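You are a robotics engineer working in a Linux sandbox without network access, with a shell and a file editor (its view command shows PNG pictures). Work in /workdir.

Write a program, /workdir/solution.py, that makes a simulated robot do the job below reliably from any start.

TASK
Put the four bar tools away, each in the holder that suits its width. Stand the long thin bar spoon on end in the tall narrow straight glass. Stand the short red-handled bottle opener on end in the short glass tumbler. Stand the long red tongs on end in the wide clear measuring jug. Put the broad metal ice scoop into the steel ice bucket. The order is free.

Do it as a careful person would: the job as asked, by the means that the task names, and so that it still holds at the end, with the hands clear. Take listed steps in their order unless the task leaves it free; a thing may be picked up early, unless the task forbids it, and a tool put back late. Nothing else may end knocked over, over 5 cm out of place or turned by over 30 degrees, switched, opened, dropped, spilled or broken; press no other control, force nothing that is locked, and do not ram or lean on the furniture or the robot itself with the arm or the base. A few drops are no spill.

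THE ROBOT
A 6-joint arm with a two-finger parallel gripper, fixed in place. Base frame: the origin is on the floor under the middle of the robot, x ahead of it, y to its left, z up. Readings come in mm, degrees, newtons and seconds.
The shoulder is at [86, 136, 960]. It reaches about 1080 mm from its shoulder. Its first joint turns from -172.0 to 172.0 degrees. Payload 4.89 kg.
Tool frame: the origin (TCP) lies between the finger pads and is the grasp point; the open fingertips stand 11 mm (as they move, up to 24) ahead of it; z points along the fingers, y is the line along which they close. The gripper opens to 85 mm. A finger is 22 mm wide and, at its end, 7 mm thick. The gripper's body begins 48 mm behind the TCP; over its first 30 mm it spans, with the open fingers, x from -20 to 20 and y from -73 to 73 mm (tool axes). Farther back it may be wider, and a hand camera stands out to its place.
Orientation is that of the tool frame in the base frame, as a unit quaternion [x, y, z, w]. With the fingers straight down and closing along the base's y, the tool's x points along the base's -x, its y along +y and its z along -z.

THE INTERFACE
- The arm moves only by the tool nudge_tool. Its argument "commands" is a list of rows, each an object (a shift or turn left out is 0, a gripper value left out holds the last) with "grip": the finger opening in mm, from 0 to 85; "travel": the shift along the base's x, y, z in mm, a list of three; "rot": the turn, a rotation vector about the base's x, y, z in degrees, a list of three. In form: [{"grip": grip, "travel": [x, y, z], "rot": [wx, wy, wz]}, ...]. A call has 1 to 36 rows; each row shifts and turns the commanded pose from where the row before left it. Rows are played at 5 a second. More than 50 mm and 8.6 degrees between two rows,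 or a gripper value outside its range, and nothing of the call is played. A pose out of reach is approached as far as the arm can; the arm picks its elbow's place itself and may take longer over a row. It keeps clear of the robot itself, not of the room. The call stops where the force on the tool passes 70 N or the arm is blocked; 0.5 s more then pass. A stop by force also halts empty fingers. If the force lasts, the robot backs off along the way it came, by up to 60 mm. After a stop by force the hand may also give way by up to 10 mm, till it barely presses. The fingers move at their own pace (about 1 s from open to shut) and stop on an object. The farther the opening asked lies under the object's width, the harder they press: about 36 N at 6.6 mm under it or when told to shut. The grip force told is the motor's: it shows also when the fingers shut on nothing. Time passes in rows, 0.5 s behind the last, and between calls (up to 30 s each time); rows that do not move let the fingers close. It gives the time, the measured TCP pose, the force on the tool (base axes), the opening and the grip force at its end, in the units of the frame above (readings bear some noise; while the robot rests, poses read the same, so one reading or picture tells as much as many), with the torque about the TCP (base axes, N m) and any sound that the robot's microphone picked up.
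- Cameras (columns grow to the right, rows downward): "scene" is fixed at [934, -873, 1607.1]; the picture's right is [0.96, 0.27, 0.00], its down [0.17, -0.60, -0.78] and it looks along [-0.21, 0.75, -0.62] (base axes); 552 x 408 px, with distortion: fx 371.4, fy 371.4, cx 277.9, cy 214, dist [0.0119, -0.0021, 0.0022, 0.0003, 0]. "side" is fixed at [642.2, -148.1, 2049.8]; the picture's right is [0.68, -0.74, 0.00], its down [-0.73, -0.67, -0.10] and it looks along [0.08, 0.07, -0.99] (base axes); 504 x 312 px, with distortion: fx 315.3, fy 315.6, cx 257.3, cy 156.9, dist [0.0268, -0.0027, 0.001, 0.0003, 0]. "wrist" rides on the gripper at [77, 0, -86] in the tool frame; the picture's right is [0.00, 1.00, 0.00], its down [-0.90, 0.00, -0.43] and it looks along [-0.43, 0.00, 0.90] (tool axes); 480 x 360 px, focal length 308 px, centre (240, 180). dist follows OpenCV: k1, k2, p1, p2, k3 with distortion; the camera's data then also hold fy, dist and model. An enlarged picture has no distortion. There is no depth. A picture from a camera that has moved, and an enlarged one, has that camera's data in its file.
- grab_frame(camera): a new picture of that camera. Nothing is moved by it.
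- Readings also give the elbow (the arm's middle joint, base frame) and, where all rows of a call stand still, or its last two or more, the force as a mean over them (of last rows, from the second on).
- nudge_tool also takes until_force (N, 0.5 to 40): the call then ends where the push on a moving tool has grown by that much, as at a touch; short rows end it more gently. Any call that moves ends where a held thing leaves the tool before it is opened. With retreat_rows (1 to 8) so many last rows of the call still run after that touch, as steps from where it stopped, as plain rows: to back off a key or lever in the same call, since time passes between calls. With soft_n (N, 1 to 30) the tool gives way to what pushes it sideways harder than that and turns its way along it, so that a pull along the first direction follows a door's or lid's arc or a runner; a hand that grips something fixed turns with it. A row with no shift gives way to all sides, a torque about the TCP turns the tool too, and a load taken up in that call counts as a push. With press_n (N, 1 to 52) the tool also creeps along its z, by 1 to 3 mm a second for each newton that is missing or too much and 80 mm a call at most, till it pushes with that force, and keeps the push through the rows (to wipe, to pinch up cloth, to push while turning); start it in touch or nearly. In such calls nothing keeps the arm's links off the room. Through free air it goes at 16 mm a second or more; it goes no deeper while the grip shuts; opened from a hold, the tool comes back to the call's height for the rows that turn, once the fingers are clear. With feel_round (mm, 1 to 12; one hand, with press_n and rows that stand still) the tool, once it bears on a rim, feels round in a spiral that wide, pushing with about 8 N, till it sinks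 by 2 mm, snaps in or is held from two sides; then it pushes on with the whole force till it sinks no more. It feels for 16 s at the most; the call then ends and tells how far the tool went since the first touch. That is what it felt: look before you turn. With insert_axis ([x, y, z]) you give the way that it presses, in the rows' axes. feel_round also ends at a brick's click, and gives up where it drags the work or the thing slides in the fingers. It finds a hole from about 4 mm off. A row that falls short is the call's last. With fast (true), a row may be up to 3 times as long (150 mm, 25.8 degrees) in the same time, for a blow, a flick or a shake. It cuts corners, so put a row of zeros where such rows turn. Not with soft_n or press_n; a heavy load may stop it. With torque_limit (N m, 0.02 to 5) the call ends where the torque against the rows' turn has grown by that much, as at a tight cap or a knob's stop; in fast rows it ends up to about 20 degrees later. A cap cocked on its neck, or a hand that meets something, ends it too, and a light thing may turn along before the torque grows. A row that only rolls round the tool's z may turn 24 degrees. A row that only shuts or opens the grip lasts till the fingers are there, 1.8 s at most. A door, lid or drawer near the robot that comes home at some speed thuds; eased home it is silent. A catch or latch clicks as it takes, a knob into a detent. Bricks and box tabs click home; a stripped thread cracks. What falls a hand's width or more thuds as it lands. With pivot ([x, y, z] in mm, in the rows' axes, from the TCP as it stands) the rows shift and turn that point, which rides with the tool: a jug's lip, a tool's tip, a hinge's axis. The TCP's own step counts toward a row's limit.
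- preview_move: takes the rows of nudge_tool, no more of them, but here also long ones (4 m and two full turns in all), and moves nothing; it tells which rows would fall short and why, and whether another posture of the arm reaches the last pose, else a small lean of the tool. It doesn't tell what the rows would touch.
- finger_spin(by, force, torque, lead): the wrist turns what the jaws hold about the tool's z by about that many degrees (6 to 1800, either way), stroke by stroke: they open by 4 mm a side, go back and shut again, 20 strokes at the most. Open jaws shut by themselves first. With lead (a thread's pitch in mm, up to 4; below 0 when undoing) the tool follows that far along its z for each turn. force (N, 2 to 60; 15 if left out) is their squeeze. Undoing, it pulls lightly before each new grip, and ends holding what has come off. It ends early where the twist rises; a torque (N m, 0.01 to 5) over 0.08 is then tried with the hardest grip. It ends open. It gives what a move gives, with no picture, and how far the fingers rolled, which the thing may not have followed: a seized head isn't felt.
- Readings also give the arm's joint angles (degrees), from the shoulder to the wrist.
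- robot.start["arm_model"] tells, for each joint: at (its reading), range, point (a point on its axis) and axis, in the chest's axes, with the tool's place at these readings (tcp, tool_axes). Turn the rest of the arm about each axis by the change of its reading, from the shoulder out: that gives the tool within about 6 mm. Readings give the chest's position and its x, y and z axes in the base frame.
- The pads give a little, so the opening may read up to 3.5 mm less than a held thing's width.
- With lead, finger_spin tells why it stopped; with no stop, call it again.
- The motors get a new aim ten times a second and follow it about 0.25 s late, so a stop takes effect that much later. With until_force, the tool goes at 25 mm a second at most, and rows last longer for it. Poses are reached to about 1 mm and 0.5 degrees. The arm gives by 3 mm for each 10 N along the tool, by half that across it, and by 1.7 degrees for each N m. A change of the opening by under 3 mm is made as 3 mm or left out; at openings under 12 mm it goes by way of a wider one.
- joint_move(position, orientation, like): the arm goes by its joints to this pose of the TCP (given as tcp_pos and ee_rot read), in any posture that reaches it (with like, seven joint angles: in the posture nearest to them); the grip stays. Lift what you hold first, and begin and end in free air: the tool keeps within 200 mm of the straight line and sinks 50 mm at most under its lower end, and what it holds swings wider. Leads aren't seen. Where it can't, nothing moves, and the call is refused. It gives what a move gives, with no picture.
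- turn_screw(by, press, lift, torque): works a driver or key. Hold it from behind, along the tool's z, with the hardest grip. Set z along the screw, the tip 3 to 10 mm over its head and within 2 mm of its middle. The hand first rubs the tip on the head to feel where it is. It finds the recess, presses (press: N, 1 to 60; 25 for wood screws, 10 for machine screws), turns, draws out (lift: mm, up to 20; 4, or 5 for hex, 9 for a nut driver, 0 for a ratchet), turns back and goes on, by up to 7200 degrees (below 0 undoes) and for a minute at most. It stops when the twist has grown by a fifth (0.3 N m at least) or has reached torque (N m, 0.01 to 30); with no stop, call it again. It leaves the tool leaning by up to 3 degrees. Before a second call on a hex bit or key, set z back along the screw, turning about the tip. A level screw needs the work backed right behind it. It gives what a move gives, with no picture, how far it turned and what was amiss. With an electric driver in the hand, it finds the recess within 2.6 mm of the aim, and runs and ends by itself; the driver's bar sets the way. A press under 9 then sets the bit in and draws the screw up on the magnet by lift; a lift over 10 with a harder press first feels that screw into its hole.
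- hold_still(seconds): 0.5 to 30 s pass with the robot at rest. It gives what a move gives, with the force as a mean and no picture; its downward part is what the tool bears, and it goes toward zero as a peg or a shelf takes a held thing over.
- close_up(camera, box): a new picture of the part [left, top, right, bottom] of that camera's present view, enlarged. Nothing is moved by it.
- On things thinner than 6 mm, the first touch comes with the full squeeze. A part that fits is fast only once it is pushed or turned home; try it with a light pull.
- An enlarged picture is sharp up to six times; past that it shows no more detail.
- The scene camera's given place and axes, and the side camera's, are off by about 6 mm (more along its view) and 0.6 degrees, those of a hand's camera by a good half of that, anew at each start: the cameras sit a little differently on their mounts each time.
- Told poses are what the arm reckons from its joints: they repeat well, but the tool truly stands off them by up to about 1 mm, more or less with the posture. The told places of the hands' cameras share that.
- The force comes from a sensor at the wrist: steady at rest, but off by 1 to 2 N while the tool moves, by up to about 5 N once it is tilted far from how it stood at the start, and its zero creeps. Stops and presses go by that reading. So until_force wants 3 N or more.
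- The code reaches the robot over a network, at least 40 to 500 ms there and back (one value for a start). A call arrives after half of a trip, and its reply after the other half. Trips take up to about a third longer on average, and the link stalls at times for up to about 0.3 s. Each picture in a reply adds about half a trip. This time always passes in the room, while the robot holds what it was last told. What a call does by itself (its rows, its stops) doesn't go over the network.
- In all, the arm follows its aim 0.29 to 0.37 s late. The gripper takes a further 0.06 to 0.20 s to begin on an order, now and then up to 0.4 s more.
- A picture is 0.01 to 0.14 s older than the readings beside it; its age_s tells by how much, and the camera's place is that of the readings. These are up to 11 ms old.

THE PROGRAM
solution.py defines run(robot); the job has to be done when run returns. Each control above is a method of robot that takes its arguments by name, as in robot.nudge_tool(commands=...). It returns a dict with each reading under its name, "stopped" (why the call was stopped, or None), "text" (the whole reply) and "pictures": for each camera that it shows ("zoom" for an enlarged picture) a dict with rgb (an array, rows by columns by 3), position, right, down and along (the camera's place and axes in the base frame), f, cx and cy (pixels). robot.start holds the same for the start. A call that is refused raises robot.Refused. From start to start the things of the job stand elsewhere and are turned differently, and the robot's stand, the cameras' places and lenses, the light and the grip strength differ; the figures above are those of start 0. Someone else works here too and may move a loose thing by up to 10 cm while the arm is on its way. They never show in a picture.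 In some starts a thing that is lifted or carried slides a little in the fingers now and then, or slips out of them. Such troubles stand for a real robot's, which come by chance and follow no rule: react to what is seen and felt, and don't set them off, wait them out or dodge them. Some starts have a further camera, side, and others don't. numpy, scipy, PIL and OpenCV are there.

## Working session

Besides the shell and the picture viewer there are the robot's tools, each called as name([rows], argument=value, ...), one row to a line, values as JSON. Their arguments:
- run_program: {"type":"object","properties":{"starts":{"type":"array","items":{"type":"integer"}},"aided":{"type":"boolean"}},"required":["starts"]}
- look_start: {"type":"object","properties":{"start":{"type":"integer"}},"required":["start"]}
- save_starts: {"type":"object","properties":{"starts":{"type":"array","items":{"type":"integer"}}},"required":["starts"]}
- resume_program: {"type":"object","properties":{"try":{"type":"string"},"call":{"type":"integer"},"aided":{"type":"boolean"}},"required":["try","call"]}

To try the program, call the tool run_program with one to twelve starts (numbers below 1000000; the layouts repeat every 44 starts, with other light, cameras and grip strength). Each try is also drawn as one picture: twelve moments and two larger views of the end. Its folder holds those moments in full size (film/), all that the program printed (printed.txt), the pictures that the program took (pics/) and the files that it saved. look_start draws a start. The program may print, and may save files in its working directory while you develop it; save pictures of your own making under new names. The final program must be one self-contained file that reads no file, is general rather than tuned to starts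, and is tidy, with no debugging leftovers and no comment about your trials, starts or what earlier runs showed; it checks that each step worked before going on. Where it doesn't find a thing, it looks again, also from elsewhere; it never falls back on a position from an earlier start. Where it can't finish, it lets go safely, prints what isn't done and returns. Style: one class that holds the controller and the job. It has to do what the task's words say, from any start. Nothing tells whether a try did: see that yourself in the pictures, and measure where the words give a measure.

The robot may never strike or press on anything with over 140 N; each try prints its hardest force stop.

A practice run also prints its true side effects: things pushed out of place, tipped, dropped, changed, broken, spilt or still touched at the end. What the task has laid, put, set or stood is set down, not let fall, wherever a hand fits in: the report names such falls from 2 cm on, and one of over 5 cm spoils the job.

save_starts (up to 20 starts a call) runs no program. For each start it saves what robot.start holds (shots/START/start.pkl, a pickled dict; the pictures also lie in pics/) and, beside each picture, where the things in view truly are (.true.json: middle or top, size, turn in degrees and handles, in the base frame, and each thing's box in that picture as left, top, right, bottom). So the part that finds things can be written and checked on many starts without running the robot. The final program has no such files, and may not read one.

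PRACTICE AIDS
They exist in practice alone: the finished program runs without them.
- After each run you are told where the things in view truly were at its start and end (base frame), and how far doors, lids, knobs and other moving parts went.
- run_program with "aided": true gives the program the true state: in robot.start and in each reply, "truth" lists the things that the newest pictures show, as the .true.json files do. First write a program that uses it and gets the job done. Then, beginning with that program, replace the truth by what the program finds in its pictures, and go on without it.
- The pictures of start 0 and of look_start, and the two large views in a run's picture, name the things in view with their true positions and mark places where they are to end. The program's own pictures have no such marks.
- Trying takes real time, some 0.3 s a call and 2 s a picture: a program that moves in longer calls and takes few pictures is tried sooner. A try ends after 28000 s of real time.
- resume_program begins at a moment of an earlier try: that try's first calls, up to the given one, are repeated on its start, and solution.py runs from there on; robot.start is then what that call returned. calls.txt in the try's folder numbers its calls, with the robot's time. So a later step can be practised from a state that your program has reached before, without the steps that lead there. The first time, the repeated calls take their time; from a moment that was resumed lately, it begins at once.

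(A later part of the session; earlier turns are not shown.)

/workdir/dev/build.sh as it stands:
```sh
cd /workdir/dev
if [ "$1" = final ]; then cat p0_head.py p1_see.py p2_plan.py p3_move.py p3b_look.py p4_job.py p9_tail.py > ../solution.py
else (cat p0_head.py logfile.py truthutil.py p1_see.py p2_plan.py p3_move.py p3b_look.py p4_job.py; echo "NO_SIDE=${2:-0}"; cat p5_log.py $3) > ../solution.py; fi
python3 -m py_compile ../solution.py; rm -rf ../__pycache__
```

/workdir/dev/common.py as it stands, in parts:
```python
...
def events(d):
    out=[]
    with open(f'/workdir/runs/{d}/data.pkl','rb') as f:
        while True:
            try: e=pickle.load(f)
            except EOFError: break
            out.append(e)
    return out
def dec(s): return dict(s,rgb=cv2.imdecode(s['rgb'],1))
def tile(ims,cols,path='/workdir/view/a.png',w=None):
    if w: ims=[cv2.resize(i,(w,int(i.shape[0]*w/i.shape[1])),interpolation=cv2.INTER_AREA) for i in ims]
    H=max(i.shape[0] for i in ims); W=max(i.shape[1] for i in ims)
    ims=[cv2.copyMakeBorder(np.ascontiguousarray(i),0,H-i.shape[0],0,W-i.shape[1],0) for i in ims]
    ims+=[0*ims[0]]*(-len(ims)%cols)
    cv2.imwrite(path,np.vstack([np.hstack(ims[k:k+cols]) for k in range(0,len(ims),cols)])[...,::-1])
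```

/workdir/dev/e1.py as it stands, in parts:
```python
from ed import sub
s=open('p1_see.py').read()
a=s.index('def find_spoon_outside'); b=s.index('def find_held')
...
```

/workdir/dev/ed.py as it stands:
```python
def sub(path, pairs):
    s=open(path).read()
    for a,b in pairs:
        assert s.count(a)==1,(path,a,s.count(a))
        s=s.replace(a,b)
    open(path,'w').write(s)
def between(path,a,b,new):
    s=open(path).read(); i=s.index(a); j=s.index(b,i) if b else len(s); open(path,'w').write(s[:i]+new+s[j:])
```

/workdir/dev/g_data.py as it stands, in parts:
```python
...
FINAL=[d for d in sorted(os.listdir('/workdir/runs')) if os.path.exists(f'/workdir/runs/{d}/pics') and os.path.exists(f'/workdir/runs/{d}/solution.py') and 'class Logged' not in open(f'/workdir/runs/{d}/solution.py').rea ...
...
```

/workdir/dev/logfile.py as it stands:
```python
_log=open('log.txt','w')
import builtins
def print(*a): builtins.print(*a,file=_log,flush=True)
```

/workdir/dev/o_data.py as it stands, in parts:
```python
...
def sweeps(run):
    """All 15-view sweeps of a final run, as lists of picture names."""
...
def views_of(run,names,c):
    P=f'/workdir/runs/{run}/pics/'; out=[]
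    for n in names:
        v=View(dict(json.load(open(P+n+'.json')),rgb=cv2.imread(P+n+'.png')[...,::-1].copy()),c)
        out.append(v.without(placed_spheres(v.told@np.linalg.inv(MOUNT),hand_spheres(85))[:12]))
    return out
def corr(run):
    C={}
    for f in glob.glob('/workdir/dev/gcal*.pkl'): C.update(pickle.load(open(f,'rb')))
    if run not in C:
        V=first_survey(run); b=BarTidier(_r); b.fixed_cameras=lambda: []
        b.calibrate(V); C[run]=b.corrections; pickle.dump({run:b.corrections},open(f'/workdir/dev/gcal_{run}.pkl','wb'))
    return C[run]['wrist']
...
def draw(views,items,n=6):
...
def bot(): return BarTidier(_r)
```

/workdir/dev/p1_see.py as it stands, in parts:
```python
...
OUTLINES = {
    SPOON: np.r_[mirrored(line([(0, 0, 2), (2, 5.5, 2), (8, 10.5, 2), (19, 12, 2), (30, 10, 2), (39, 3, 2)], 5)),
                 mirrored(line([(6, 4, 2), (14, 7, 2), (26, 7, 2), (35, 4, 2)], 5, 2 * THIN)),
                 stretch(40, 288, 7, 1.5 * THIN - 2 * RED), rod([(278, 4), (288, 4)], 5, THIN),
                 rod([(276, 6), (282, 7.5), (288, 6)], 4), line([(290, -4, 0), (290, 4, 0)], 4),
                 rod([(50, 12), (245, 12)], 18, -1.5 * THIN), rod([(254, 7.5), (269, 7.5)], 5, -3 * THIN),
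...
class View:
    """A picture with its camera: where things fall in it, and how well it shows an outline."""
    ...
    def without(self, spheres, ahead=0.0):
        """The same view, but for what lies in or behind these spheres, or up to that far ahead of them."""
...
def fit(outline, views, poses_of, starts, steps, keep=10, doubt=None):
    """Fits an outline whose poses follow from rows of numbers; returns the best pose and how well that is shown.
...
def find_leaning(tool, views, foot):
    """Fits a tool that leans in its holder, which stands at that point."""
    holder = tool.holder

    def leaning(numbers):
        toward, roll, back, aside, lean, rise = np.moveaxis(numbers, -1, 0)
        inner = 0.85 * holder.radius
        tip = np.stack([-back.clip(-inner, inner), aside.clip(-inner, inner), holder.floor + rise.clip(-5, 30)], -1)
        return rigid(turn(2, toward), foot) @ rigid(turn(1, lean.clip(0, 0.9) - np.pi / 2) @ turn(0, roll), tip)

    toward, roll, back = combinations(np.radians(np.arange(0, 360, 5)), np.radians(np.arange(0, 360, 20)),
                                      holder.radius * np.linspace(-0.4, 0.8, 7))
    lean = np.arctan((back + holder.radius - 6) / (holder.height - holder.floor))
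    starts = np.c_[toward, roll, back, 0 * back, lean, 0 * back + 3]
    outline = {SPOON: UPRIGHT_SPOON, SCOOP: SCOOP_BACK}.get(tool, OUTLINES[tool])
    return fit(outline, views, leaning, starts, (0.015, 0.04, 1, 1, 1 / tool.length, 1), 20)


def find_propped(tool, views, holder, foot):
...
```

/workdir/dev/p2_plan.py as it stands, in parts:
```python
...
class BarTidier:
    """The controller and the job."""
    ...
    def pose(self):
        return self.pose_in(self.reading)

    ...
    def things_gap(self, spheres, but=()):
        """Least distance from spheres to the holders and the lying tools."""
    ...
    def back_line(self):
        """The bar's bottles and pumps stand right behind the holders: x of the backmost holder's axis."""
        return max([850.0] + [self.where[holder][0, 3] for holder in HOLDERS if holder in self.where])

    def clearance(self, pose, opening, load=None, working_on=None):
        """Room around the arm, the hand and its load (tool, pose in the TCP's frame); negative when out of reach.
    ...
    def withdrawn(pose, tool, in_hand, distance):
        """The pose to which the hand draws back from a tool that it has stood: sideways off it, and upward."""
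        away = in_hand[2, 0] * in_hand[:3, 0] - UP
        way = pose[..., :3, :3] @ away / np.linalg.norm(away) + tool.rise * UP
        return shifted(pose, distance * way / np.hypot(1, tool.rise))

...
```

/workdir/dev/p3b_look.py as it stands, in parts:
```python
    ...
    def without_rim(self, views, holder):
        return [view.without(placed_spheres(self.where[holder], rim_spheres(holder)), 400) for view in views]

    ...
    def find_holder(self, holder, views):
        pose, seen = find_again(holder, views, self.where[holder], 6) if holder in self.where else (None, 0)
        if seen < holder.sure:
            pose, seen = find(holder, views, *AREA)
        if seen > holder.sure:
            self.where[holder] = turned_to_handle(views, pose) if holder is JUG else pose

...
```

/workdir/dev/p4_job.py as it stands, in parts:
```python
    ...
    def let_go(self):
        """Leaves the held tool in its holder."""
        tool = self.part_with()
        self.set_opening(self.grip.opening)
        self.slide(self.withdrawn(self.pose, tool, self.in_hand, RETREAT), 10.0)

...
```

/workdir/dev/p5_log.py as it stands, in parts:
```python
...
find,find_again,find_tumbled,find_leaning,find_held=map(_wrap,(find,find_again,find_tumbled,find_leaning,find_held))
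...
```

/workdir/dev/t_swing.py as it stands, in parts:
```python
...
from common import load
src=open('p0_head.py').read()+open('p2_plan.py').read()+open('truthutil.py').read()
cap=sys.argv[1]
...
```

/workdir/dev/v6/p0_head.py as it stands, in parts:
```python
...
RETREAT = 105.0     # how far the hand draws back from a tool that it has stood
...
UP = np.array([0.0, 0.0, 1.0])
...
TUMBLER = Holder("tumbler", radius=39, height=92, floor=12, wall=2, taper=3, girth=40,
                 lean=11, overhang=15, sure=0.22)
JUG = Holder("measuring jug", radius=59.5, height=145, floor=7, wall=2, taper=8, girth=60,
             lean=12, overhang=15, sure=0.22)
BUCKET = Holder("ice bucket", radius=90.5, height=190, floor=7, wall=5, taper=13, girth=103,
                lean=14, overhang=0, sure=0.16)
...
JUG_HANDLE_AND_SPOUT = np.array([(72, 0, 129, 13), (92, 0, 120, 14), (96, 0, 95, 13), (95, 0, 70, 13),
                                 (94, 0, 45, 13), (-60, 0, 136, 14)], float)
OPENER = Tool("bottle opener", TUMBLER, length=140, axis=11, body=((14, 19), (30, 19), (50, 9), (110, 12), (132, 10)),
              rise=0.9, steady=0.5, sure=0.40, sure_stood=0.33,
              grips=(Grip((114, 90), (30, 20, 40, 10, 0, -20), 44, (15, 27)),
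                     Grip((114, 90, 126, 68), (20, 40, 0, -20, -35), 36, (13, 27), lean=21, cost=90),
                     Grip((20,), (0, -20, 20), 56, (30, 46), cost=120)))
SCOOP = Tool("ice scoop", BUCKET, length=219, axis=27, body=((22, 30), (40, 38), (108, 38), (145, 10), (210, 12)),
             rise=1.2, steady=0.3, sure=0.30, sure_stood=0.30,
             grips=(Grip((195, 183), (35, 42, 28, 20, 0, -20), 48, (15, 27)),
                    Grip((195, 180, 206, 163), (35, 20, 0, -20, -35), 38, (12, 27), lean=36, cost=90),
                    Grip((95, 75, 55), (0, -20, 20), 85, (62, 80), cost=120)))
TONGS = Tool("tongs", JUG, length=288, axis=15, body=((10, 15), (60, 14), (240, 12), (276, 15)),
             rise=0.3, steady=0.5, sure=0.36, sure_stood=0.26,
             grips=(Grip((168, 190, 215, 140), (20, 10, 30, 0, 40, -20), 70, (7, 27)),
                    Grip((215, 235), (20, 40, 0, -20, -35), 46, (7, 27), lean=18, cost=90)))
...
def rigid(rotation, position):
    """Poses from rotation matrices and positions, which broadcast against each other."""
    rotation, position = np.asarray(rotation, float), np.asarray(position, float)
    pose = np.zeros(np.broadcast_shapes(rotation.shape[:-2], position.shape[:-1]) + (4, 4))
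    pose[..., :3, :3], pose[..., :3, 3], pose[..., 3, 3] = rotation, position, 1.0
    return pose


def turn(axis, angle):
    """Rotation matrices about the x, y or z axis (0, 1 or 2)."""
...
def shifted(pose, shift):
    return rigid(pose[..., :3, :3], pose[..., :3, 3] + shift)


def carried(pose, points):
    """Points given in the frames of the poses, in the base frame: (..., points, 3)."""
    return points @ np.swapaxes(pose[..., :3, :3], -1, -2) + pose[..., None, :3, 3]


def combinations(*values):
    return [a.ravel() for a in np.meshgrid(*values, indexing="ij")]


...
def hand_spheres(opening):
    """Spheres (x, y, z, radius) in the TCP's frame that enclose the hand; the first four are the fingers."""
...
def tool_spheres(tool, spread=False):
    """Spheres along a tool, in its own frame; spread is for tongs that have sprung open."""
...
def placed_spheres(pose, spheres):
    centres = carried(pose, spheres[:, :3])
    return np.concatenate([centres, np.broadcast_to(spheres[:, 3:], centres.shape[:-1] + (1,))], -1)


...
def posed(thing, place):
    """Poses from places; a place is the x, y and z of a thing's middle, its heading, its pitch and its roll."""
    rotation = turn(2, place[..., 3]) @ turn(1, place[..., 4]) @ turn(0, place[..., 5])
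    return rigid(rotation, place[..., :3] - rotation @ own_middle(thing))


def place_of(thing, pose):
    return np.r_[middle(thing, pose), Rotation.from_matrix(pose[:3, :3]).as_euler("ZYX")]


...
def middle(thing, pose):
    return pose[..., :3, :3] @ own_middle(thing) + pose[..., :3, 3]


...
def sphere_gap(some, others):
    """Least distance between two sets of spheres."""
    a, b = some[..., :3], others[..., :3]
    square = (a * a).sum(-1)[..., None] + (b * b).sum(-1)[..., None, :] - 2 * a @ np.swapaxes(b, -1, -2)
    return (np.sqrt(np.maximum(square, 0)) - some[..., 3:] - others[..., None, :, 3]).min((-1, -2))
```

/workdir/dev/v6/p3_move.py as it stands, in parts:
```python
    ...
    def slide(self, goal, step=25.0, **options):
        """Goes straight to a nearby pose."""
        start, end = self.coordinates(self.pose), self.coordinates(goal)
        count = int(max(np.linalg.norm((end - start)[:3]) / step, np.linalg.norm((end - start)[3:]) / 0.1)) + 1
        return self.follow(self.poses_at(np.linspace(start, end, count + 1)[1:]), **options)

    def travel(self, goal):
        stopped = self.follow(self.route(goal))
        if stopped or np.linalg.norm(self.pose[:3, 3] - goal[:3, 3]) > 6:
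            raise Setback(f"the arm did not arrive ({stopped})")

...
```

View /workdir/runs/042_start243/film.png

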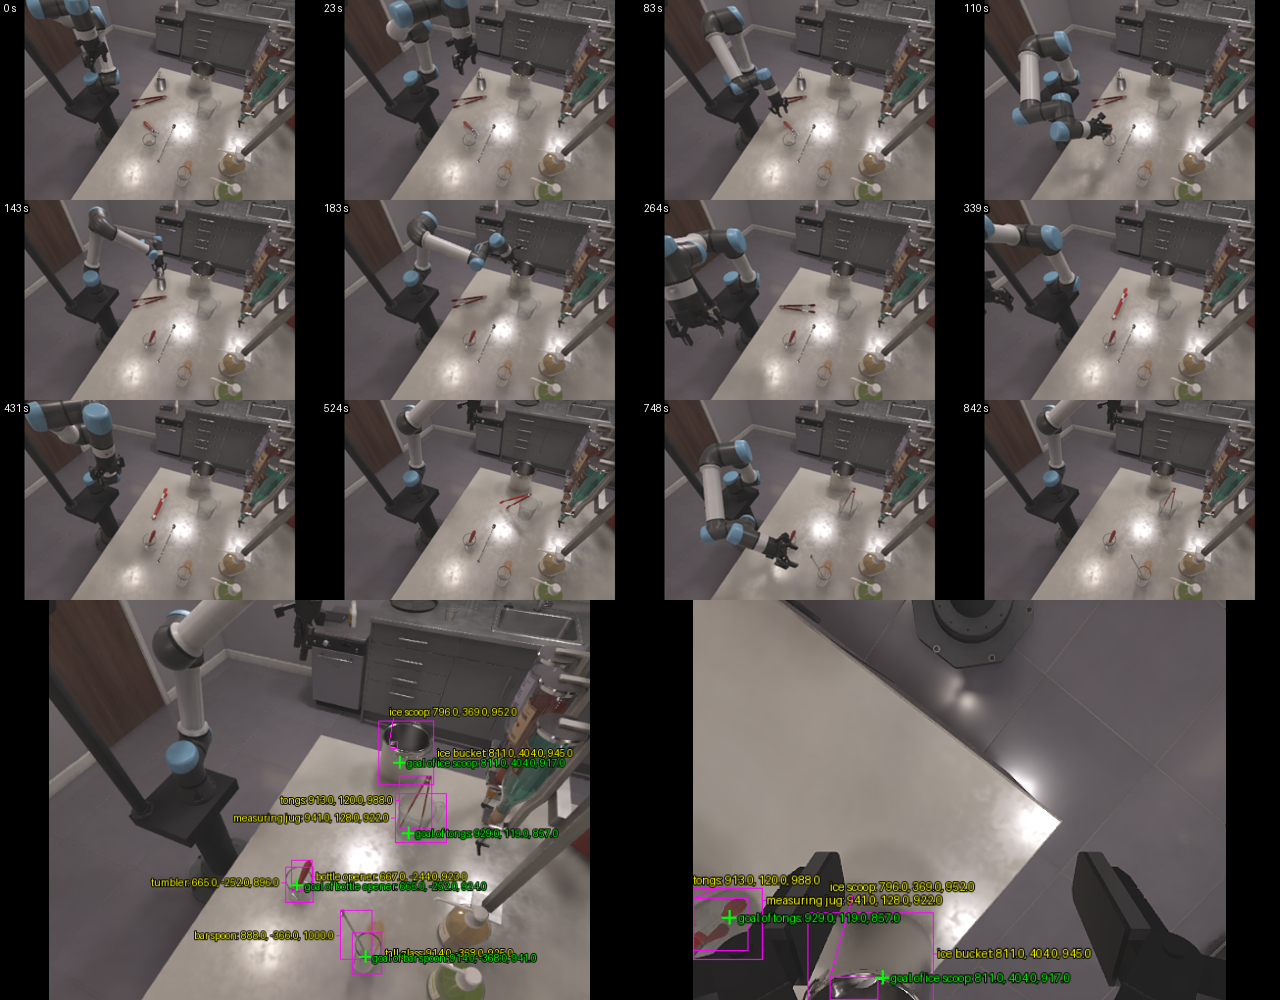

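```bash
cd /workdir/dev; cat > o_look.py <<'E'
from g_data import *
ev=events(sys.argv[1])
print([(k,e['tag'],e['tool'],len(e['shots'])) for k,e in enumerate(ev)])
ims=[]
for k in map(int,sys.argv[2:]):
    for s in ev[k]['shots'][-3:]: ims.append(dec(s)['rgb'])
tile(ims,3,w=520)
E
python3 o_look.py 042_start243 2 3 4; grep -n -A28 '^# 602 survey' ../runs/042_start243/log.txt | cut -c1-140
```

```text
[(0, 'survey', None, 18), (1, 'held', 'tongs', 3), (2, 'held', 'tongs', 3), (3, 'held', 'tongs', 3), (4, 'after', 'tongs', 3), (5, 'pre', 'bar spoon', 2), (6, 'landed', 'bar spoon', 2), (7, 'pre', 'bar spoon', 2), (8, 'landed', 'bar spoon', 2), (9, 'held', 'bar spoon', 2), (10, 'held', 'bar spoon', 2), (11, 'held', 'bar spoon', 2), (12, 'after', 'bar spoon', 5), (13, 'after', 'bar spoon', 21), (14, 'survey', None, 0)]
18:# 602 survey None glass:- mbler:- g jug:- ucket:- pener:in scoop:in tongs:- spoon:- mem311 cpu31 | find(glass) 0.43 find(mbler) 0.36 find
19-  608.2 3r  p[ 799.  384. 1193.] F[-1.1, -1.2, -0.9] g70.3  
20-  613.1 19r  p[ 847.   96. 1134.] F[-1.6, -1.3, -1.0] g70.3  
21-  618.0 20r 4.0 p[ 885.  104. 1042.] F[-1.0, -1.2, -0.4] g70.3  
22-  620.4 3r  p[ 885.  104. 1042.] F[-1.3, -1.0, -0.4] g18.1  
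23-  624.9 18r  p[ 885.  104. 1218.] F[-1.3, -0.6, -3.1] g18.1  
24-  628.2 10r  p[ 742.  119. 1235.] F[-6.1, -2.8, -5.9] g18.1  
25-# 628 held tongs tip shift [-6. -0.  6.] holder 0  | find_again(g jug) 0.44 find_held(tongs) 0.54
26-  632.3 7r  p[ 888.  119. 1234.] F[-5.2, -2.3, -4.5] g18.1  
27-# 632 held tongs tip shift [-1.  0. -0.] holder 0  | find_again(g jug) 0.33 find_held(tongs) 0.48
28-  634.9 1r  p[ 888.  119. 1233.] F[-5.2, -3.4, -5.1] g18.1  
29-  642.0 31r 4.0 p[ 889.  119. 1078.] F[-4.8, -2.3, -5.7] g18.1  
30-  643.4 22r 3.0 p[ 889.  119. 1076.] F[-5.2, -2.6, -4.2] g18.1 stopped in row 3: the force on the tool  
31-# 643 held tongs tip shift [ 2. -0. -3.] holder 0  | find_again(g jug) 0.34 find_held(tongs) 0.36
32-  646.8 3r  p[ 889.  119. 1076.] F[-5.0, -2.7, -4.5] g70.7  
33-  649.7 10r  p[ 791.  120. 1087.] F[-5.7, -3.1, -4.7] g70.7  
34-  656.4 23r  p[ 784.  102. 1106.] F[-5.0, -2.6, -3.5] g70.7  
35-# 656 after tongs True true None | find_leaning(tongs) 0.24 find_leaning(tongs) 0.36
36-  659.5 3r  p[ 784.  102. 1106.] F[-4.5, -2.3, -3.8] g30.7  
37-  663.2 14r  p[ 753. -170.  978.] F[-1.0, -1.0, 0.9] g30.7  
38-# 663 pre spoon shift 2 err - | find_again(spoon) 0.40
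39-  669.5 19r 5.0 p[ 756. -168.  883.] F[-0.4, -0.6, 0.5] g30.7  
40-  672.8 19r 4.0 p[ 755. -168.  874.] F[-0.8, -0.9, 0.7] g30.7 stopped in row 13: the force on the tool 
41-# 673 landed spoon shift 1 err - | find_again(spoon) 0.35
42-  676.5 3r  p[ 755. -168.  874.] F[-0.9, -1.3, 2.0] g4.1  
43-  678.3 5r  p[ 754. -168.  918.] F[-0.6, -0.4, -0.6] g4.1  
44-== bar spoon u 129.0 a -0.0 U lean 0.0 family 0 w 4.1
45-  682.1 8r  p[769.  -8. 920.] F[-0.3, -1.2, 0.3] g4.1  
46-  688.1 31r 3.0 p[769.  -9. 874.] F[-1.2, -0.8, 0.9] g4.1 stopped in row 27: the force on the tool 
```

View /workdir/view/a.png

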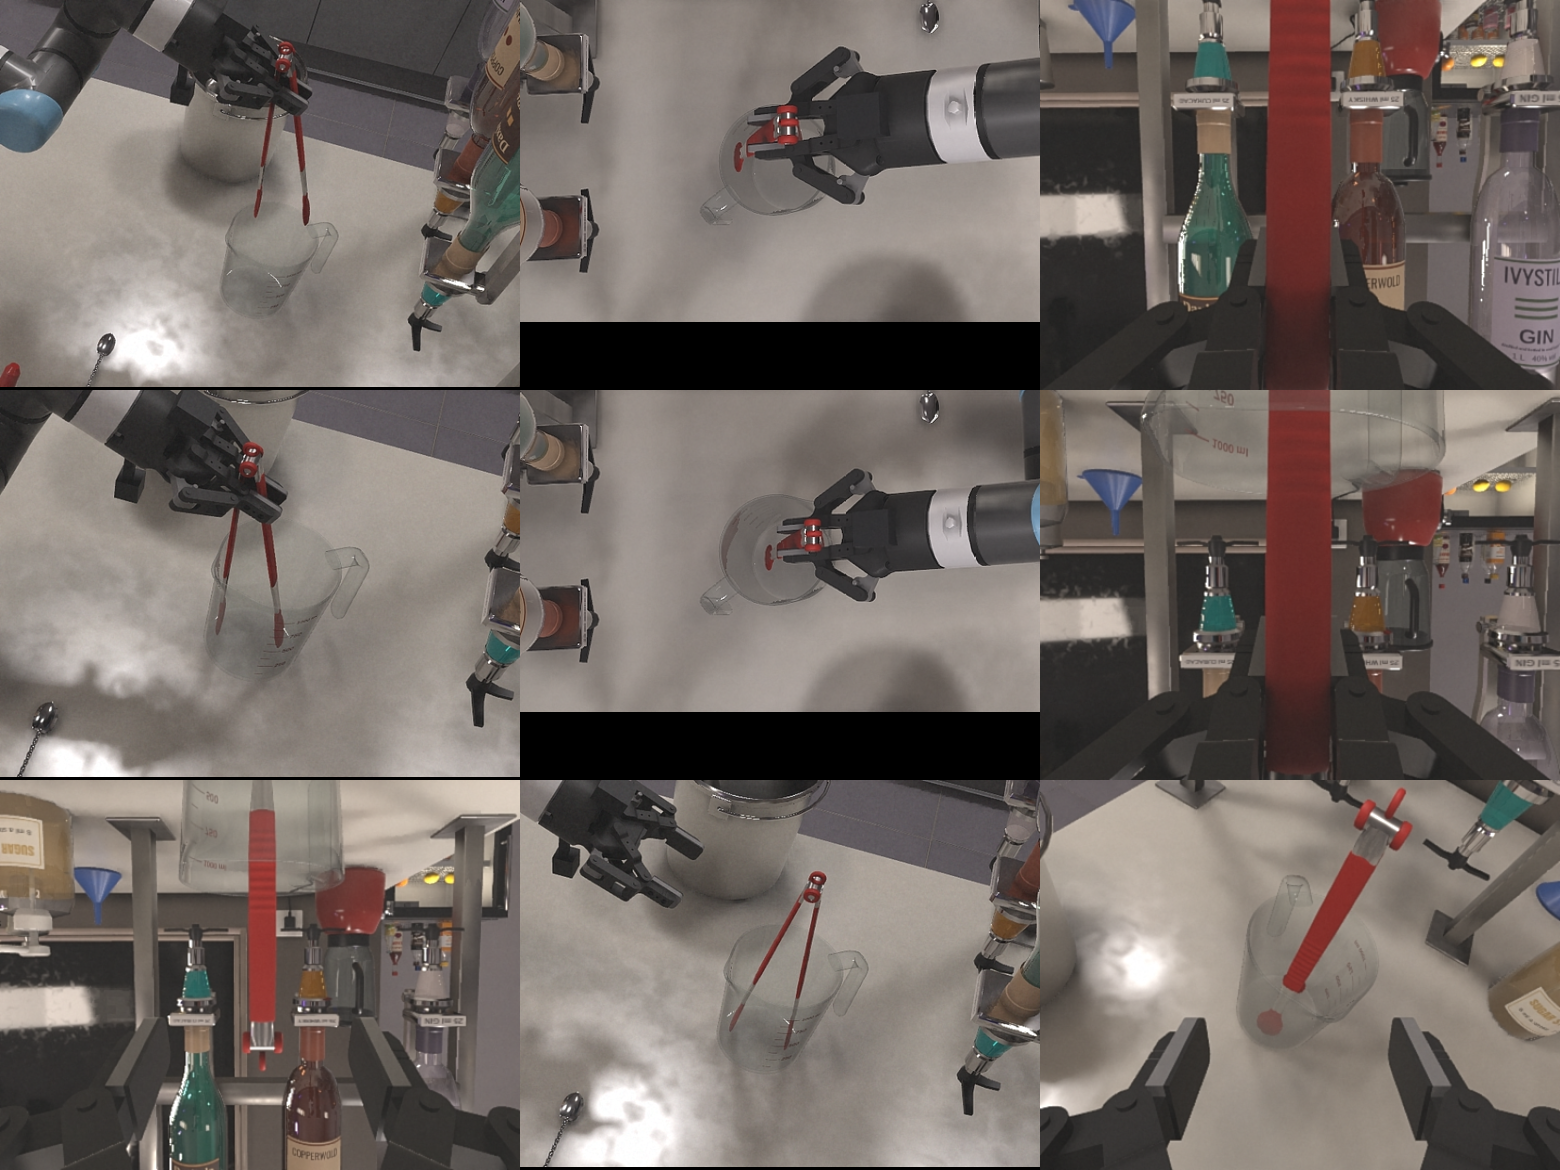

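```bash
cd /workdir/dev; cat > o_up.py <<'E'
from o_data import *
ev=events('042_start243'); e=ev[13]; C=e['corrections']
V=[View(dec(s),C['wrist']).without(placed_spheres(s['pose'],hand_spheres(85))[:12]) for s in e['shots'] if s['camera']=='wrist'][:15]
b=bot(); b.where[JUG]=e['where']['measuring jug']; foot=b.where[JUG][:3,3]; W=b.without_rim(V,JUG)
p,s=find_leaning(TONGS,W,foot); print(s,place_of(TONGS,p).round(2),(p[:3,3]-foot).round())
st=np.array([np.r_[913+dx,120+dy,1000,h,-1.5,r] for dx in (-10,10,25) for dy in (-10,0,10) for h in np.arange(0,6.28,.4) for r in np.arange(0,3.14,.2)])
q,s=fit(OUTLINES[TONGS],W,lambda t:posed(TONGS,t),st,(1,1,1,.04,.005,.04),20); print(s,place_of(TONGS,q).round(2),(q[:3,3]-foot).round(),q[:3,1].round(2))
draw(V,[(OUTLINES[TONGS],q),(OUTLINES[TONGS],p)])
E
python3 o_up.py
```

```text
0.2785158831197133 [ 9.6103e+02  1.2140e+02  9.8964e+02  5.0000e-02 -1.2700e+00 -1.6100e+00] [-8.  0.  2.]
0.5855288267854879 [926.2  119.58 996.13  -1.85  -1.57  -2.86] [-1.  1.  2.] [-1. -0. -0.]
```

View /workdir/view/a.png

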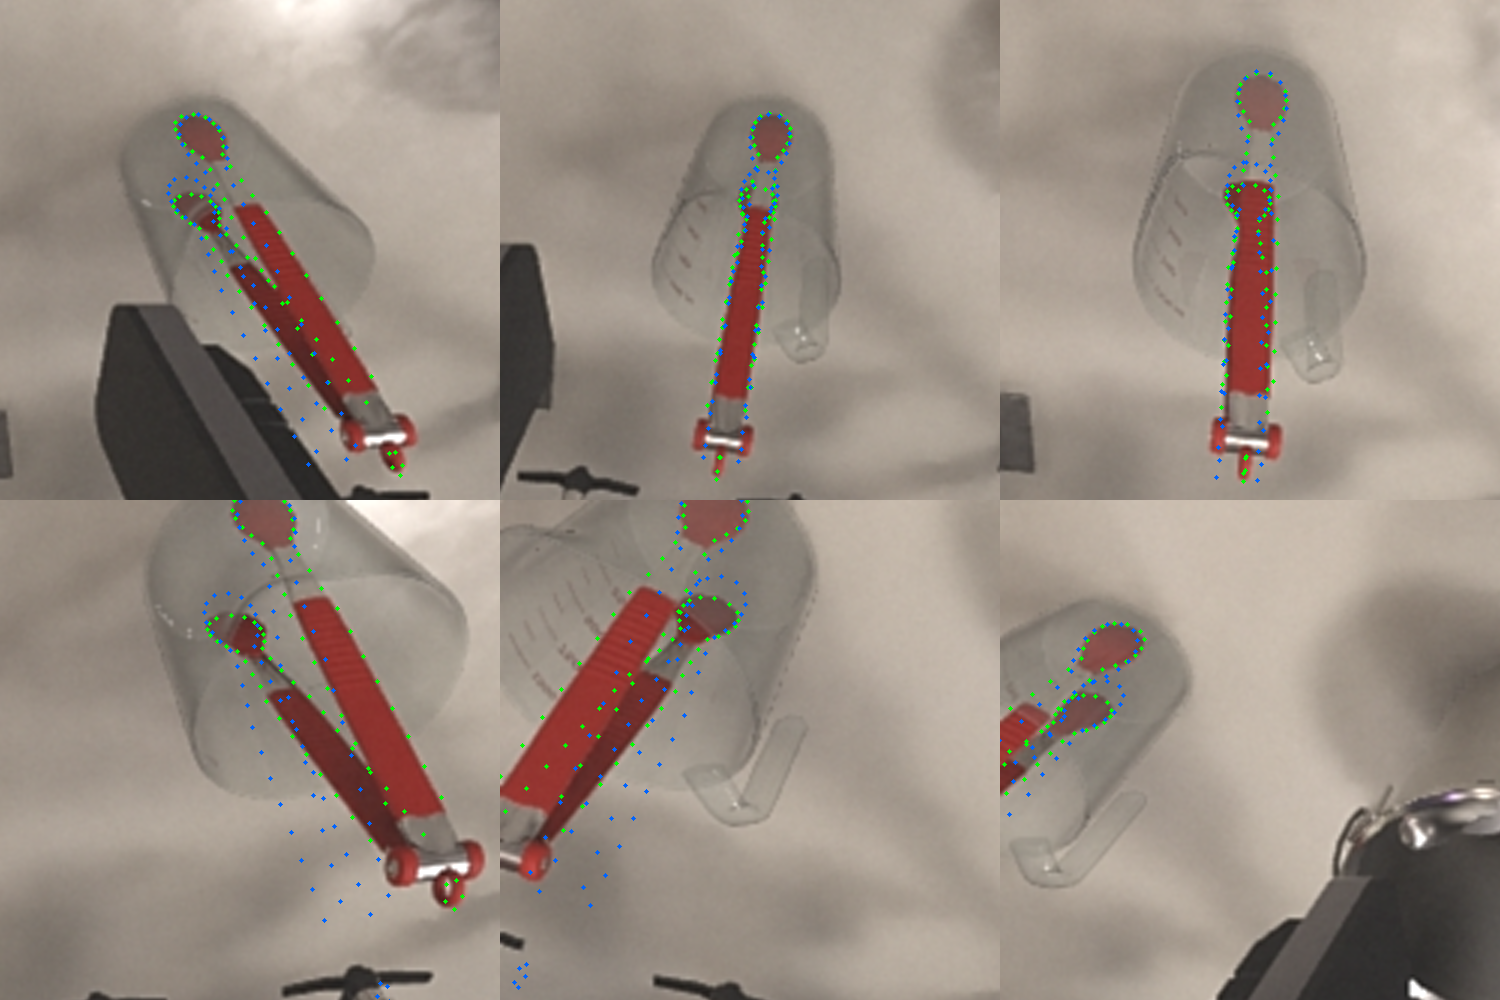

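```bash
cd /workdir/dev; cat > e3.py <<'E'
from ed import sub
sub('p1_see.py',[
('''    starts = np.c_[toward, roll, back, 0 * back, lean, 0 * back + 3]
''','''    starts = np.c_[toward, roll, back, 0 * back, lean, 0 * back + 3]
    if tool is TONGS:
        balanced_on_tips = starts[np.abs(back) < 20] * (1, 1, 1, 1, 0, 1)
        starts = np.r_[starts, balanced_on_tips]
''')])
E
PYTHONPATH=. python3 e3.py
cat > o_tongs.py <<'E'
from o_data import *
cv2.setNumThreads(1)
k=int(sys.argv[1]); out=[]
for run in FINAL[k::2]:
    S=sweeps(run)
    if len(S)<2: continue
    V=views_of(run,S[-1],corr(run)); b=bot(); b.find_holder(JUG,V)
    if JUG not in b.where: continue
    foot=b.where[JUG][:3,3]; p,s=find_leaning(TONGS,b.without_rim(V,JUG),foot)
    tips=np.linalg.norm(carried(p,np.array([[0,35.,0],[0,-35,0]]))[:,:2]-foot[:2],axis=1).max()
    out.append(f"{run[-3:]}:{s:.2f}/{np.degrees(np.arccos(p[2,0])):.0f}/{tips:.0f}")
    print(out[-1],end=' ',flush=True)
E
export OMP_NUM_THREADS=1 OPENBLAS_NUM_THREADS=1; (timeout 570 python3 o_tongs.py 0 > /tmp/fp0.txt 2>&1 &) ; timeout 570 python3 o_tongs.py 1 > /tmp/fp1.txt 2>&1; sleep 8; cat /tmp/fp0.txt; echo; cat /tmp/fp1.txt; echo; grep -h 'after tongs' ../runs/0[23]*/log.txt | sed 's/.*| //' | sed 's/find_leaning(tongs) //g' | sort | tr '\n' ';'
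```

```text
143:0.49/19/40 147:0.55/16/37 162:0.67/19/40 167:0.64/17/43 169:0.58/19/41 171:0.46/21/38 173:0.49/19/41 175:0.45/17/41 176:0.51/16/43 183:0.52/7/43 188:0.49/18/43 192:0.44/20/40 195:0.66/19/41 197:0.49/19/40 199:0.49/19/42 201:0.30/4/42 203:0.57/17/36 205:0.48/20/40 208:0.54/17/38 211:0.65/19/42 177:0.58/19/39 179:0.48/20/43 185:0.49/16/43 187:0.50/18/41 191:0.61/19/38 206:0.63/17/37 213:0.57/17/44 215:0.48/20/39 217:0.52/20/41 219:0.49/0/42 221:0.54/17/40 223:0.52/19/38 225:0.63/19/40 235:0.61/21/38 240:0.28/11/43 252:0.51/16/40 257:0.61/18/38 262:0.51/18/42 226:0.47/20/40 229:0.49/18/42 231:0.53/18/39 233:0.49/21/39 236:0.49/17/42 239:0.65/19/40 241:0.51/21/38 243:0.29/18/49 246:0.51/19/40 248:0.45/19/42 250:0.67/18/37 266:0.46/20/37 
145:0.51/15/39 150:0.63/18/37 165:0.54/23/41 182:0.62/0/40 170:0.57/8/42 172:0.53/20/38 174:0.50/19/43 209:0.47/24/41 181:0.62/17/41 184:0.50/20/39 190:0.57/19/43 193:0.48/19/41 196:0.55/19/44 198:0.54/18/40 200:0.52/19/42 202:0.49/19/39 204:0.50/20/39 207:0.49/18/40 210:0.50/19/39 212:0.51/19/39 178:0.55/17/40 180:0.54/19/39 186:0.44/21/39 189:0.52/19/42 194:0.64/19/41 254:0.49/21/39 214:0.49/17/41 216:0.44/21/40 218:0.53/23/38 220:0.61/17/40 222:0.48/19/38 224:0.52/18/39 227:0.54/1/44 238:0.60/20/42 253:0.54/16/46 260:0.57/18/39 263:0.55/1/41 228:0.49/20/41 230:0.55/22/38 232:0.46/19/38 234:0.56/18/42 237:0.52/20/38 271:0.48/20/49 242:0.53/19/41 244:0.48/18/42 247:0.63/18/41 249:0.44/19/39 251:0.51/17/39 296:0.63/19/40 
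0.45;0.45;0.47;0.47;0.48;0.48;0.50;0.51;0.52;0.53;0.54;0.59;0.60;
```

```bash
cd /workdir/dev; cat > o_up2.py <<'E'
from o_data import *
ims=[]
for run in [r for r in FINAL if r[-3:] in ('201','240')]:
    V=views_of(run,sweeps(run)[-1],corr(run)); b=bot(); b.find_holder(JUG,V); foot=b.where[JUG][:3,3]; W=b.without_rim(V,JUG)
    p,s=find_leaning(TONGS,W,foot); print(run,s,place_of(TONGS,p).round(2),(p[:3,3]-foot).round())
    def free(t): return rigid(Rotation.from_rotvec(np.c_[t.reshape(-1,6)[:,3:5],np.zeros(t.size//6)]).as_matrix().reshape(t.shape[:-1]+(3,3))@turn(1,-np.pi/2)@turn(0,t[...,5]),foot+t[...,:3])
    st=np.transpose(combinations((-20,0,20),(-20,0,20),7,np.arange(-.4,.41,.08),np.arange(-.4,.41,.08),np.arange(0,3.14,.26)))
    q,s=fit(OUTLINES[TONGS],W,free,st,(1,1,1,.004,.004,.04),20); print(s,place_of(TONGS,q).round(2),(q[:3,3]-foot).round(),q[:3,:2].T.round(2))
    draw(V,[(OUTLINES[TONGS],q),(OUTLINES[TONGS],p)],3); ims.append(cv2.imread('/workdir/view/a.png')[...,::-1])
tile(ims,1,w=1200)
E
python3 o_up2.py
```

```text
024_start201 0.30260497464645325 [ 950.15  157.02 1002.58   -2.39   -1.5    -1.74] [5. 5. 9.]
0.5798988286542056 [ 933.37  145.92 1001.76   -2.49   -1.34   -1.63] [ 7.  7. 12.] [[-0.18 -0.14  0.97]
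 [-0.81 -0.54 -0.23]]
036_start240 0.28134223652271284 [ 889.53   52.3  1001.53   -2.21   -1.37    1.02] [ 11. -10.  10.]
0.5803439143971649 [ 879.65   63.17 1001.57   -2.18   -1.32   -1.57] [ 5.  8. 12.] [[-0.14 -0.21  0.97]
 [-0.55 -0.8  -0.25]]
```

View /workdir/view/a.png

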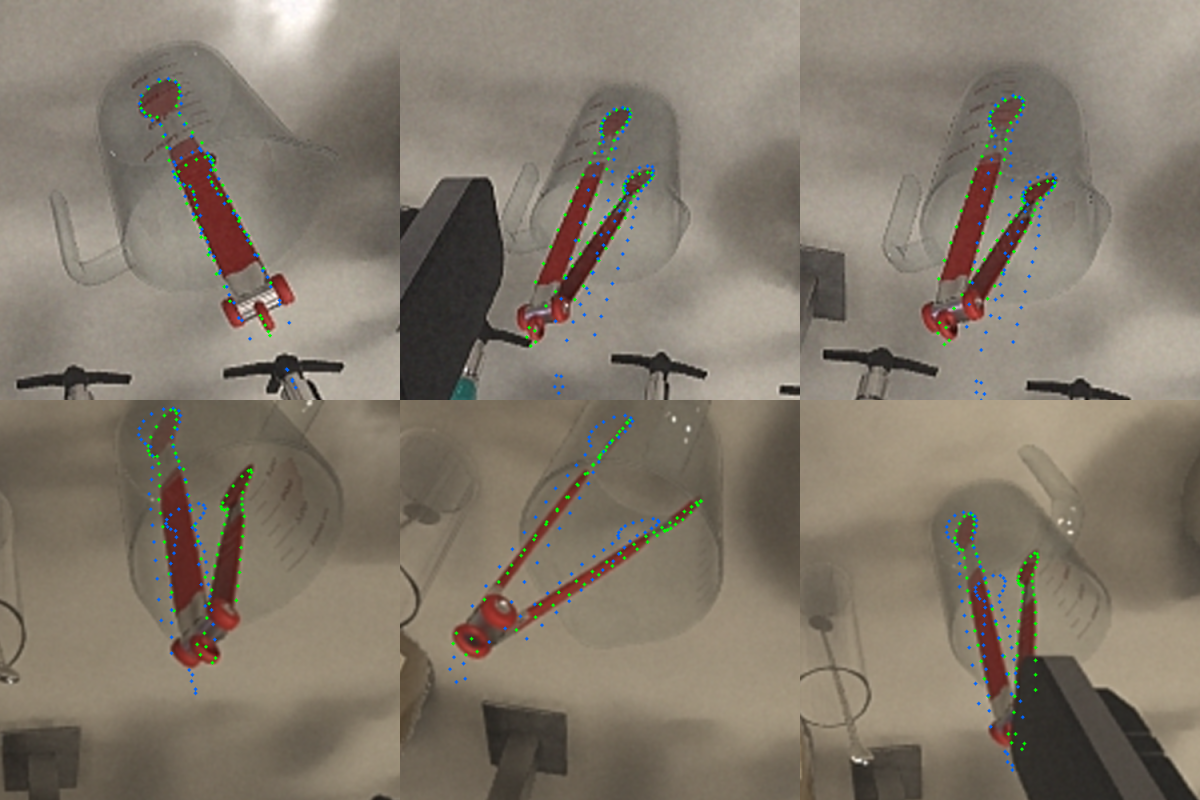

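```bash
cd /workdir/dev; cat > e4.py <<'E'
from ed import sub
sub('p1_see.py',[
('''        balanced_on_tips = starts[np.abs(back) < 20] * (1, 1, 1, 1, 0, 1)
        starts = np.r_[starts, balanced_on_tips]
''','''        on_both_tips = starts[np.abs(back) < 20]
        starts = np.concatenate([starts] + [on_both_tips * (1, 1, 1, 1, share, 1) for share in (0, 0.3, 0.55, 0.8)])
''')])
sub('p0_head.py',[("sure=0.36, sure_stood=0.26","sure=0.36, sure_stood=0.35")])
E
PYTHONPATH=. python3 e4.py
export OMP_NUM_THREADS=1 OPENBLAS_NUM_THREADS=1; (timeout 570 python3 o_tongs.py 0 > /tmp/fp0.txt 2>&1 &) ; timeout 570 python3 o_tongs.py 1 > /tmp/fp1.txt 2>&1; sleep 10; cat /tmp/fp0.txt /tmp/fp1.txt | tr ' ' '\n' | sort -t: -k2 | head -8 | tr '\n' ' '; cat /tmp/fp0.txt /tmp/fp1.txt | wc -w
```

```text
243:0.28/14/58 249:0.44/19/39 186:0.44/21/39 216:0.44/21/39 175:0.45/17/41 248:0.45/19/41 192:0.45/20/40 232:0.46/19/38 99
```

```bash
cd /workdir/dev; cat > x_prop.py <<'E'

class Propper(Logged):
    todo={TONGS:(JUG,JUG,TUMBLER,BUCKET),SCOOP:(JUG,TUMBLER),OPENER:(TUMBLER,)}
    def stand(self):
        tool=self.held
        if tool not in self.todo: return BarTidier.stand(self)
        r=np.random.default_rng(int(abs(self.pose[0,3]*1000))); hs=[h for h in self.todo.pop(tool)]; holder=hs[r.integers(len(hs))]
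        n=3000; toward=r.uniform(0,6.28,n); roll=r.integers(4,size=n)*np.pi/2
        top=np.arccos(holder.height/(0.85*tool.length)); lean=r.uniform(.35,.9)*top+0*toward
        thick=tool.axis+4
        back=holder.height*np.tan(lean)
        end=np.c_[-holder.girth-thick/np.cos(lean)-back,0*lean,0*lean+4]
        P=rigid(turn(2,toward),self.where[holder][:3,3])@rigid(turn(1,lean-np.pi/2)@turn(0,roll),end)
        H=P@np.linalg.inv(self.in_hand)
        room=np.min([self.clearance(x,self.grip.opening,None,tool) for x in (H,shifted(H,60*UP),self.withdrawn(H,tool,self.in_hand,RETREAT))],0)
        body=placed_spheres(P,tool_spheres(tool,True))
        room=np.minimum(room,self.things_gap(body,[holder])-20)
        if holder is JUG: room=np.minimum(room,sphere_gap(body,placed_spheres(self.where[JUG],JUG_HANDLE_AND_SPOUT)))
        ok=np.flatnonzero((room>10)&(P[:,0,3]>480)&(P[:,0,3]<self.back_line())&(P[:,1,3]<400))
        if not len(ok): print('no prop',tool.name); return BarTidier.stand(self)
        k=ok[0]; print('PROP',tool.name,holder.name,np.degrees([toward[k],lean[k],roll[k]]).round(),middle(tool,P[k]).round())
        self.travel(shifted(H[k],70*UP)); self.slide(shifted(H[k],-15*UP),3.0,until_force=3.0); self.let_go()
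        if holder is tool.holder and r.random()<.5: self.stood.add(tool)
    def pick_upright(self,tool):
        print('UPRIGHT',tool.name,place_of(tool,self.where[tool]).round(1).tolist()); BarTidier.pick_upright(self,tool); print('  took',self.opening,np.linalg.inv(self.in_hand)[:3,2:].T.round(2).tolist())
    def run(self):
        BarTidier.run(self)
def run(robot):
    Propper(robot).run()
E
sh build.sh dev 0 x_prop.py
```

```text
(no output)
```

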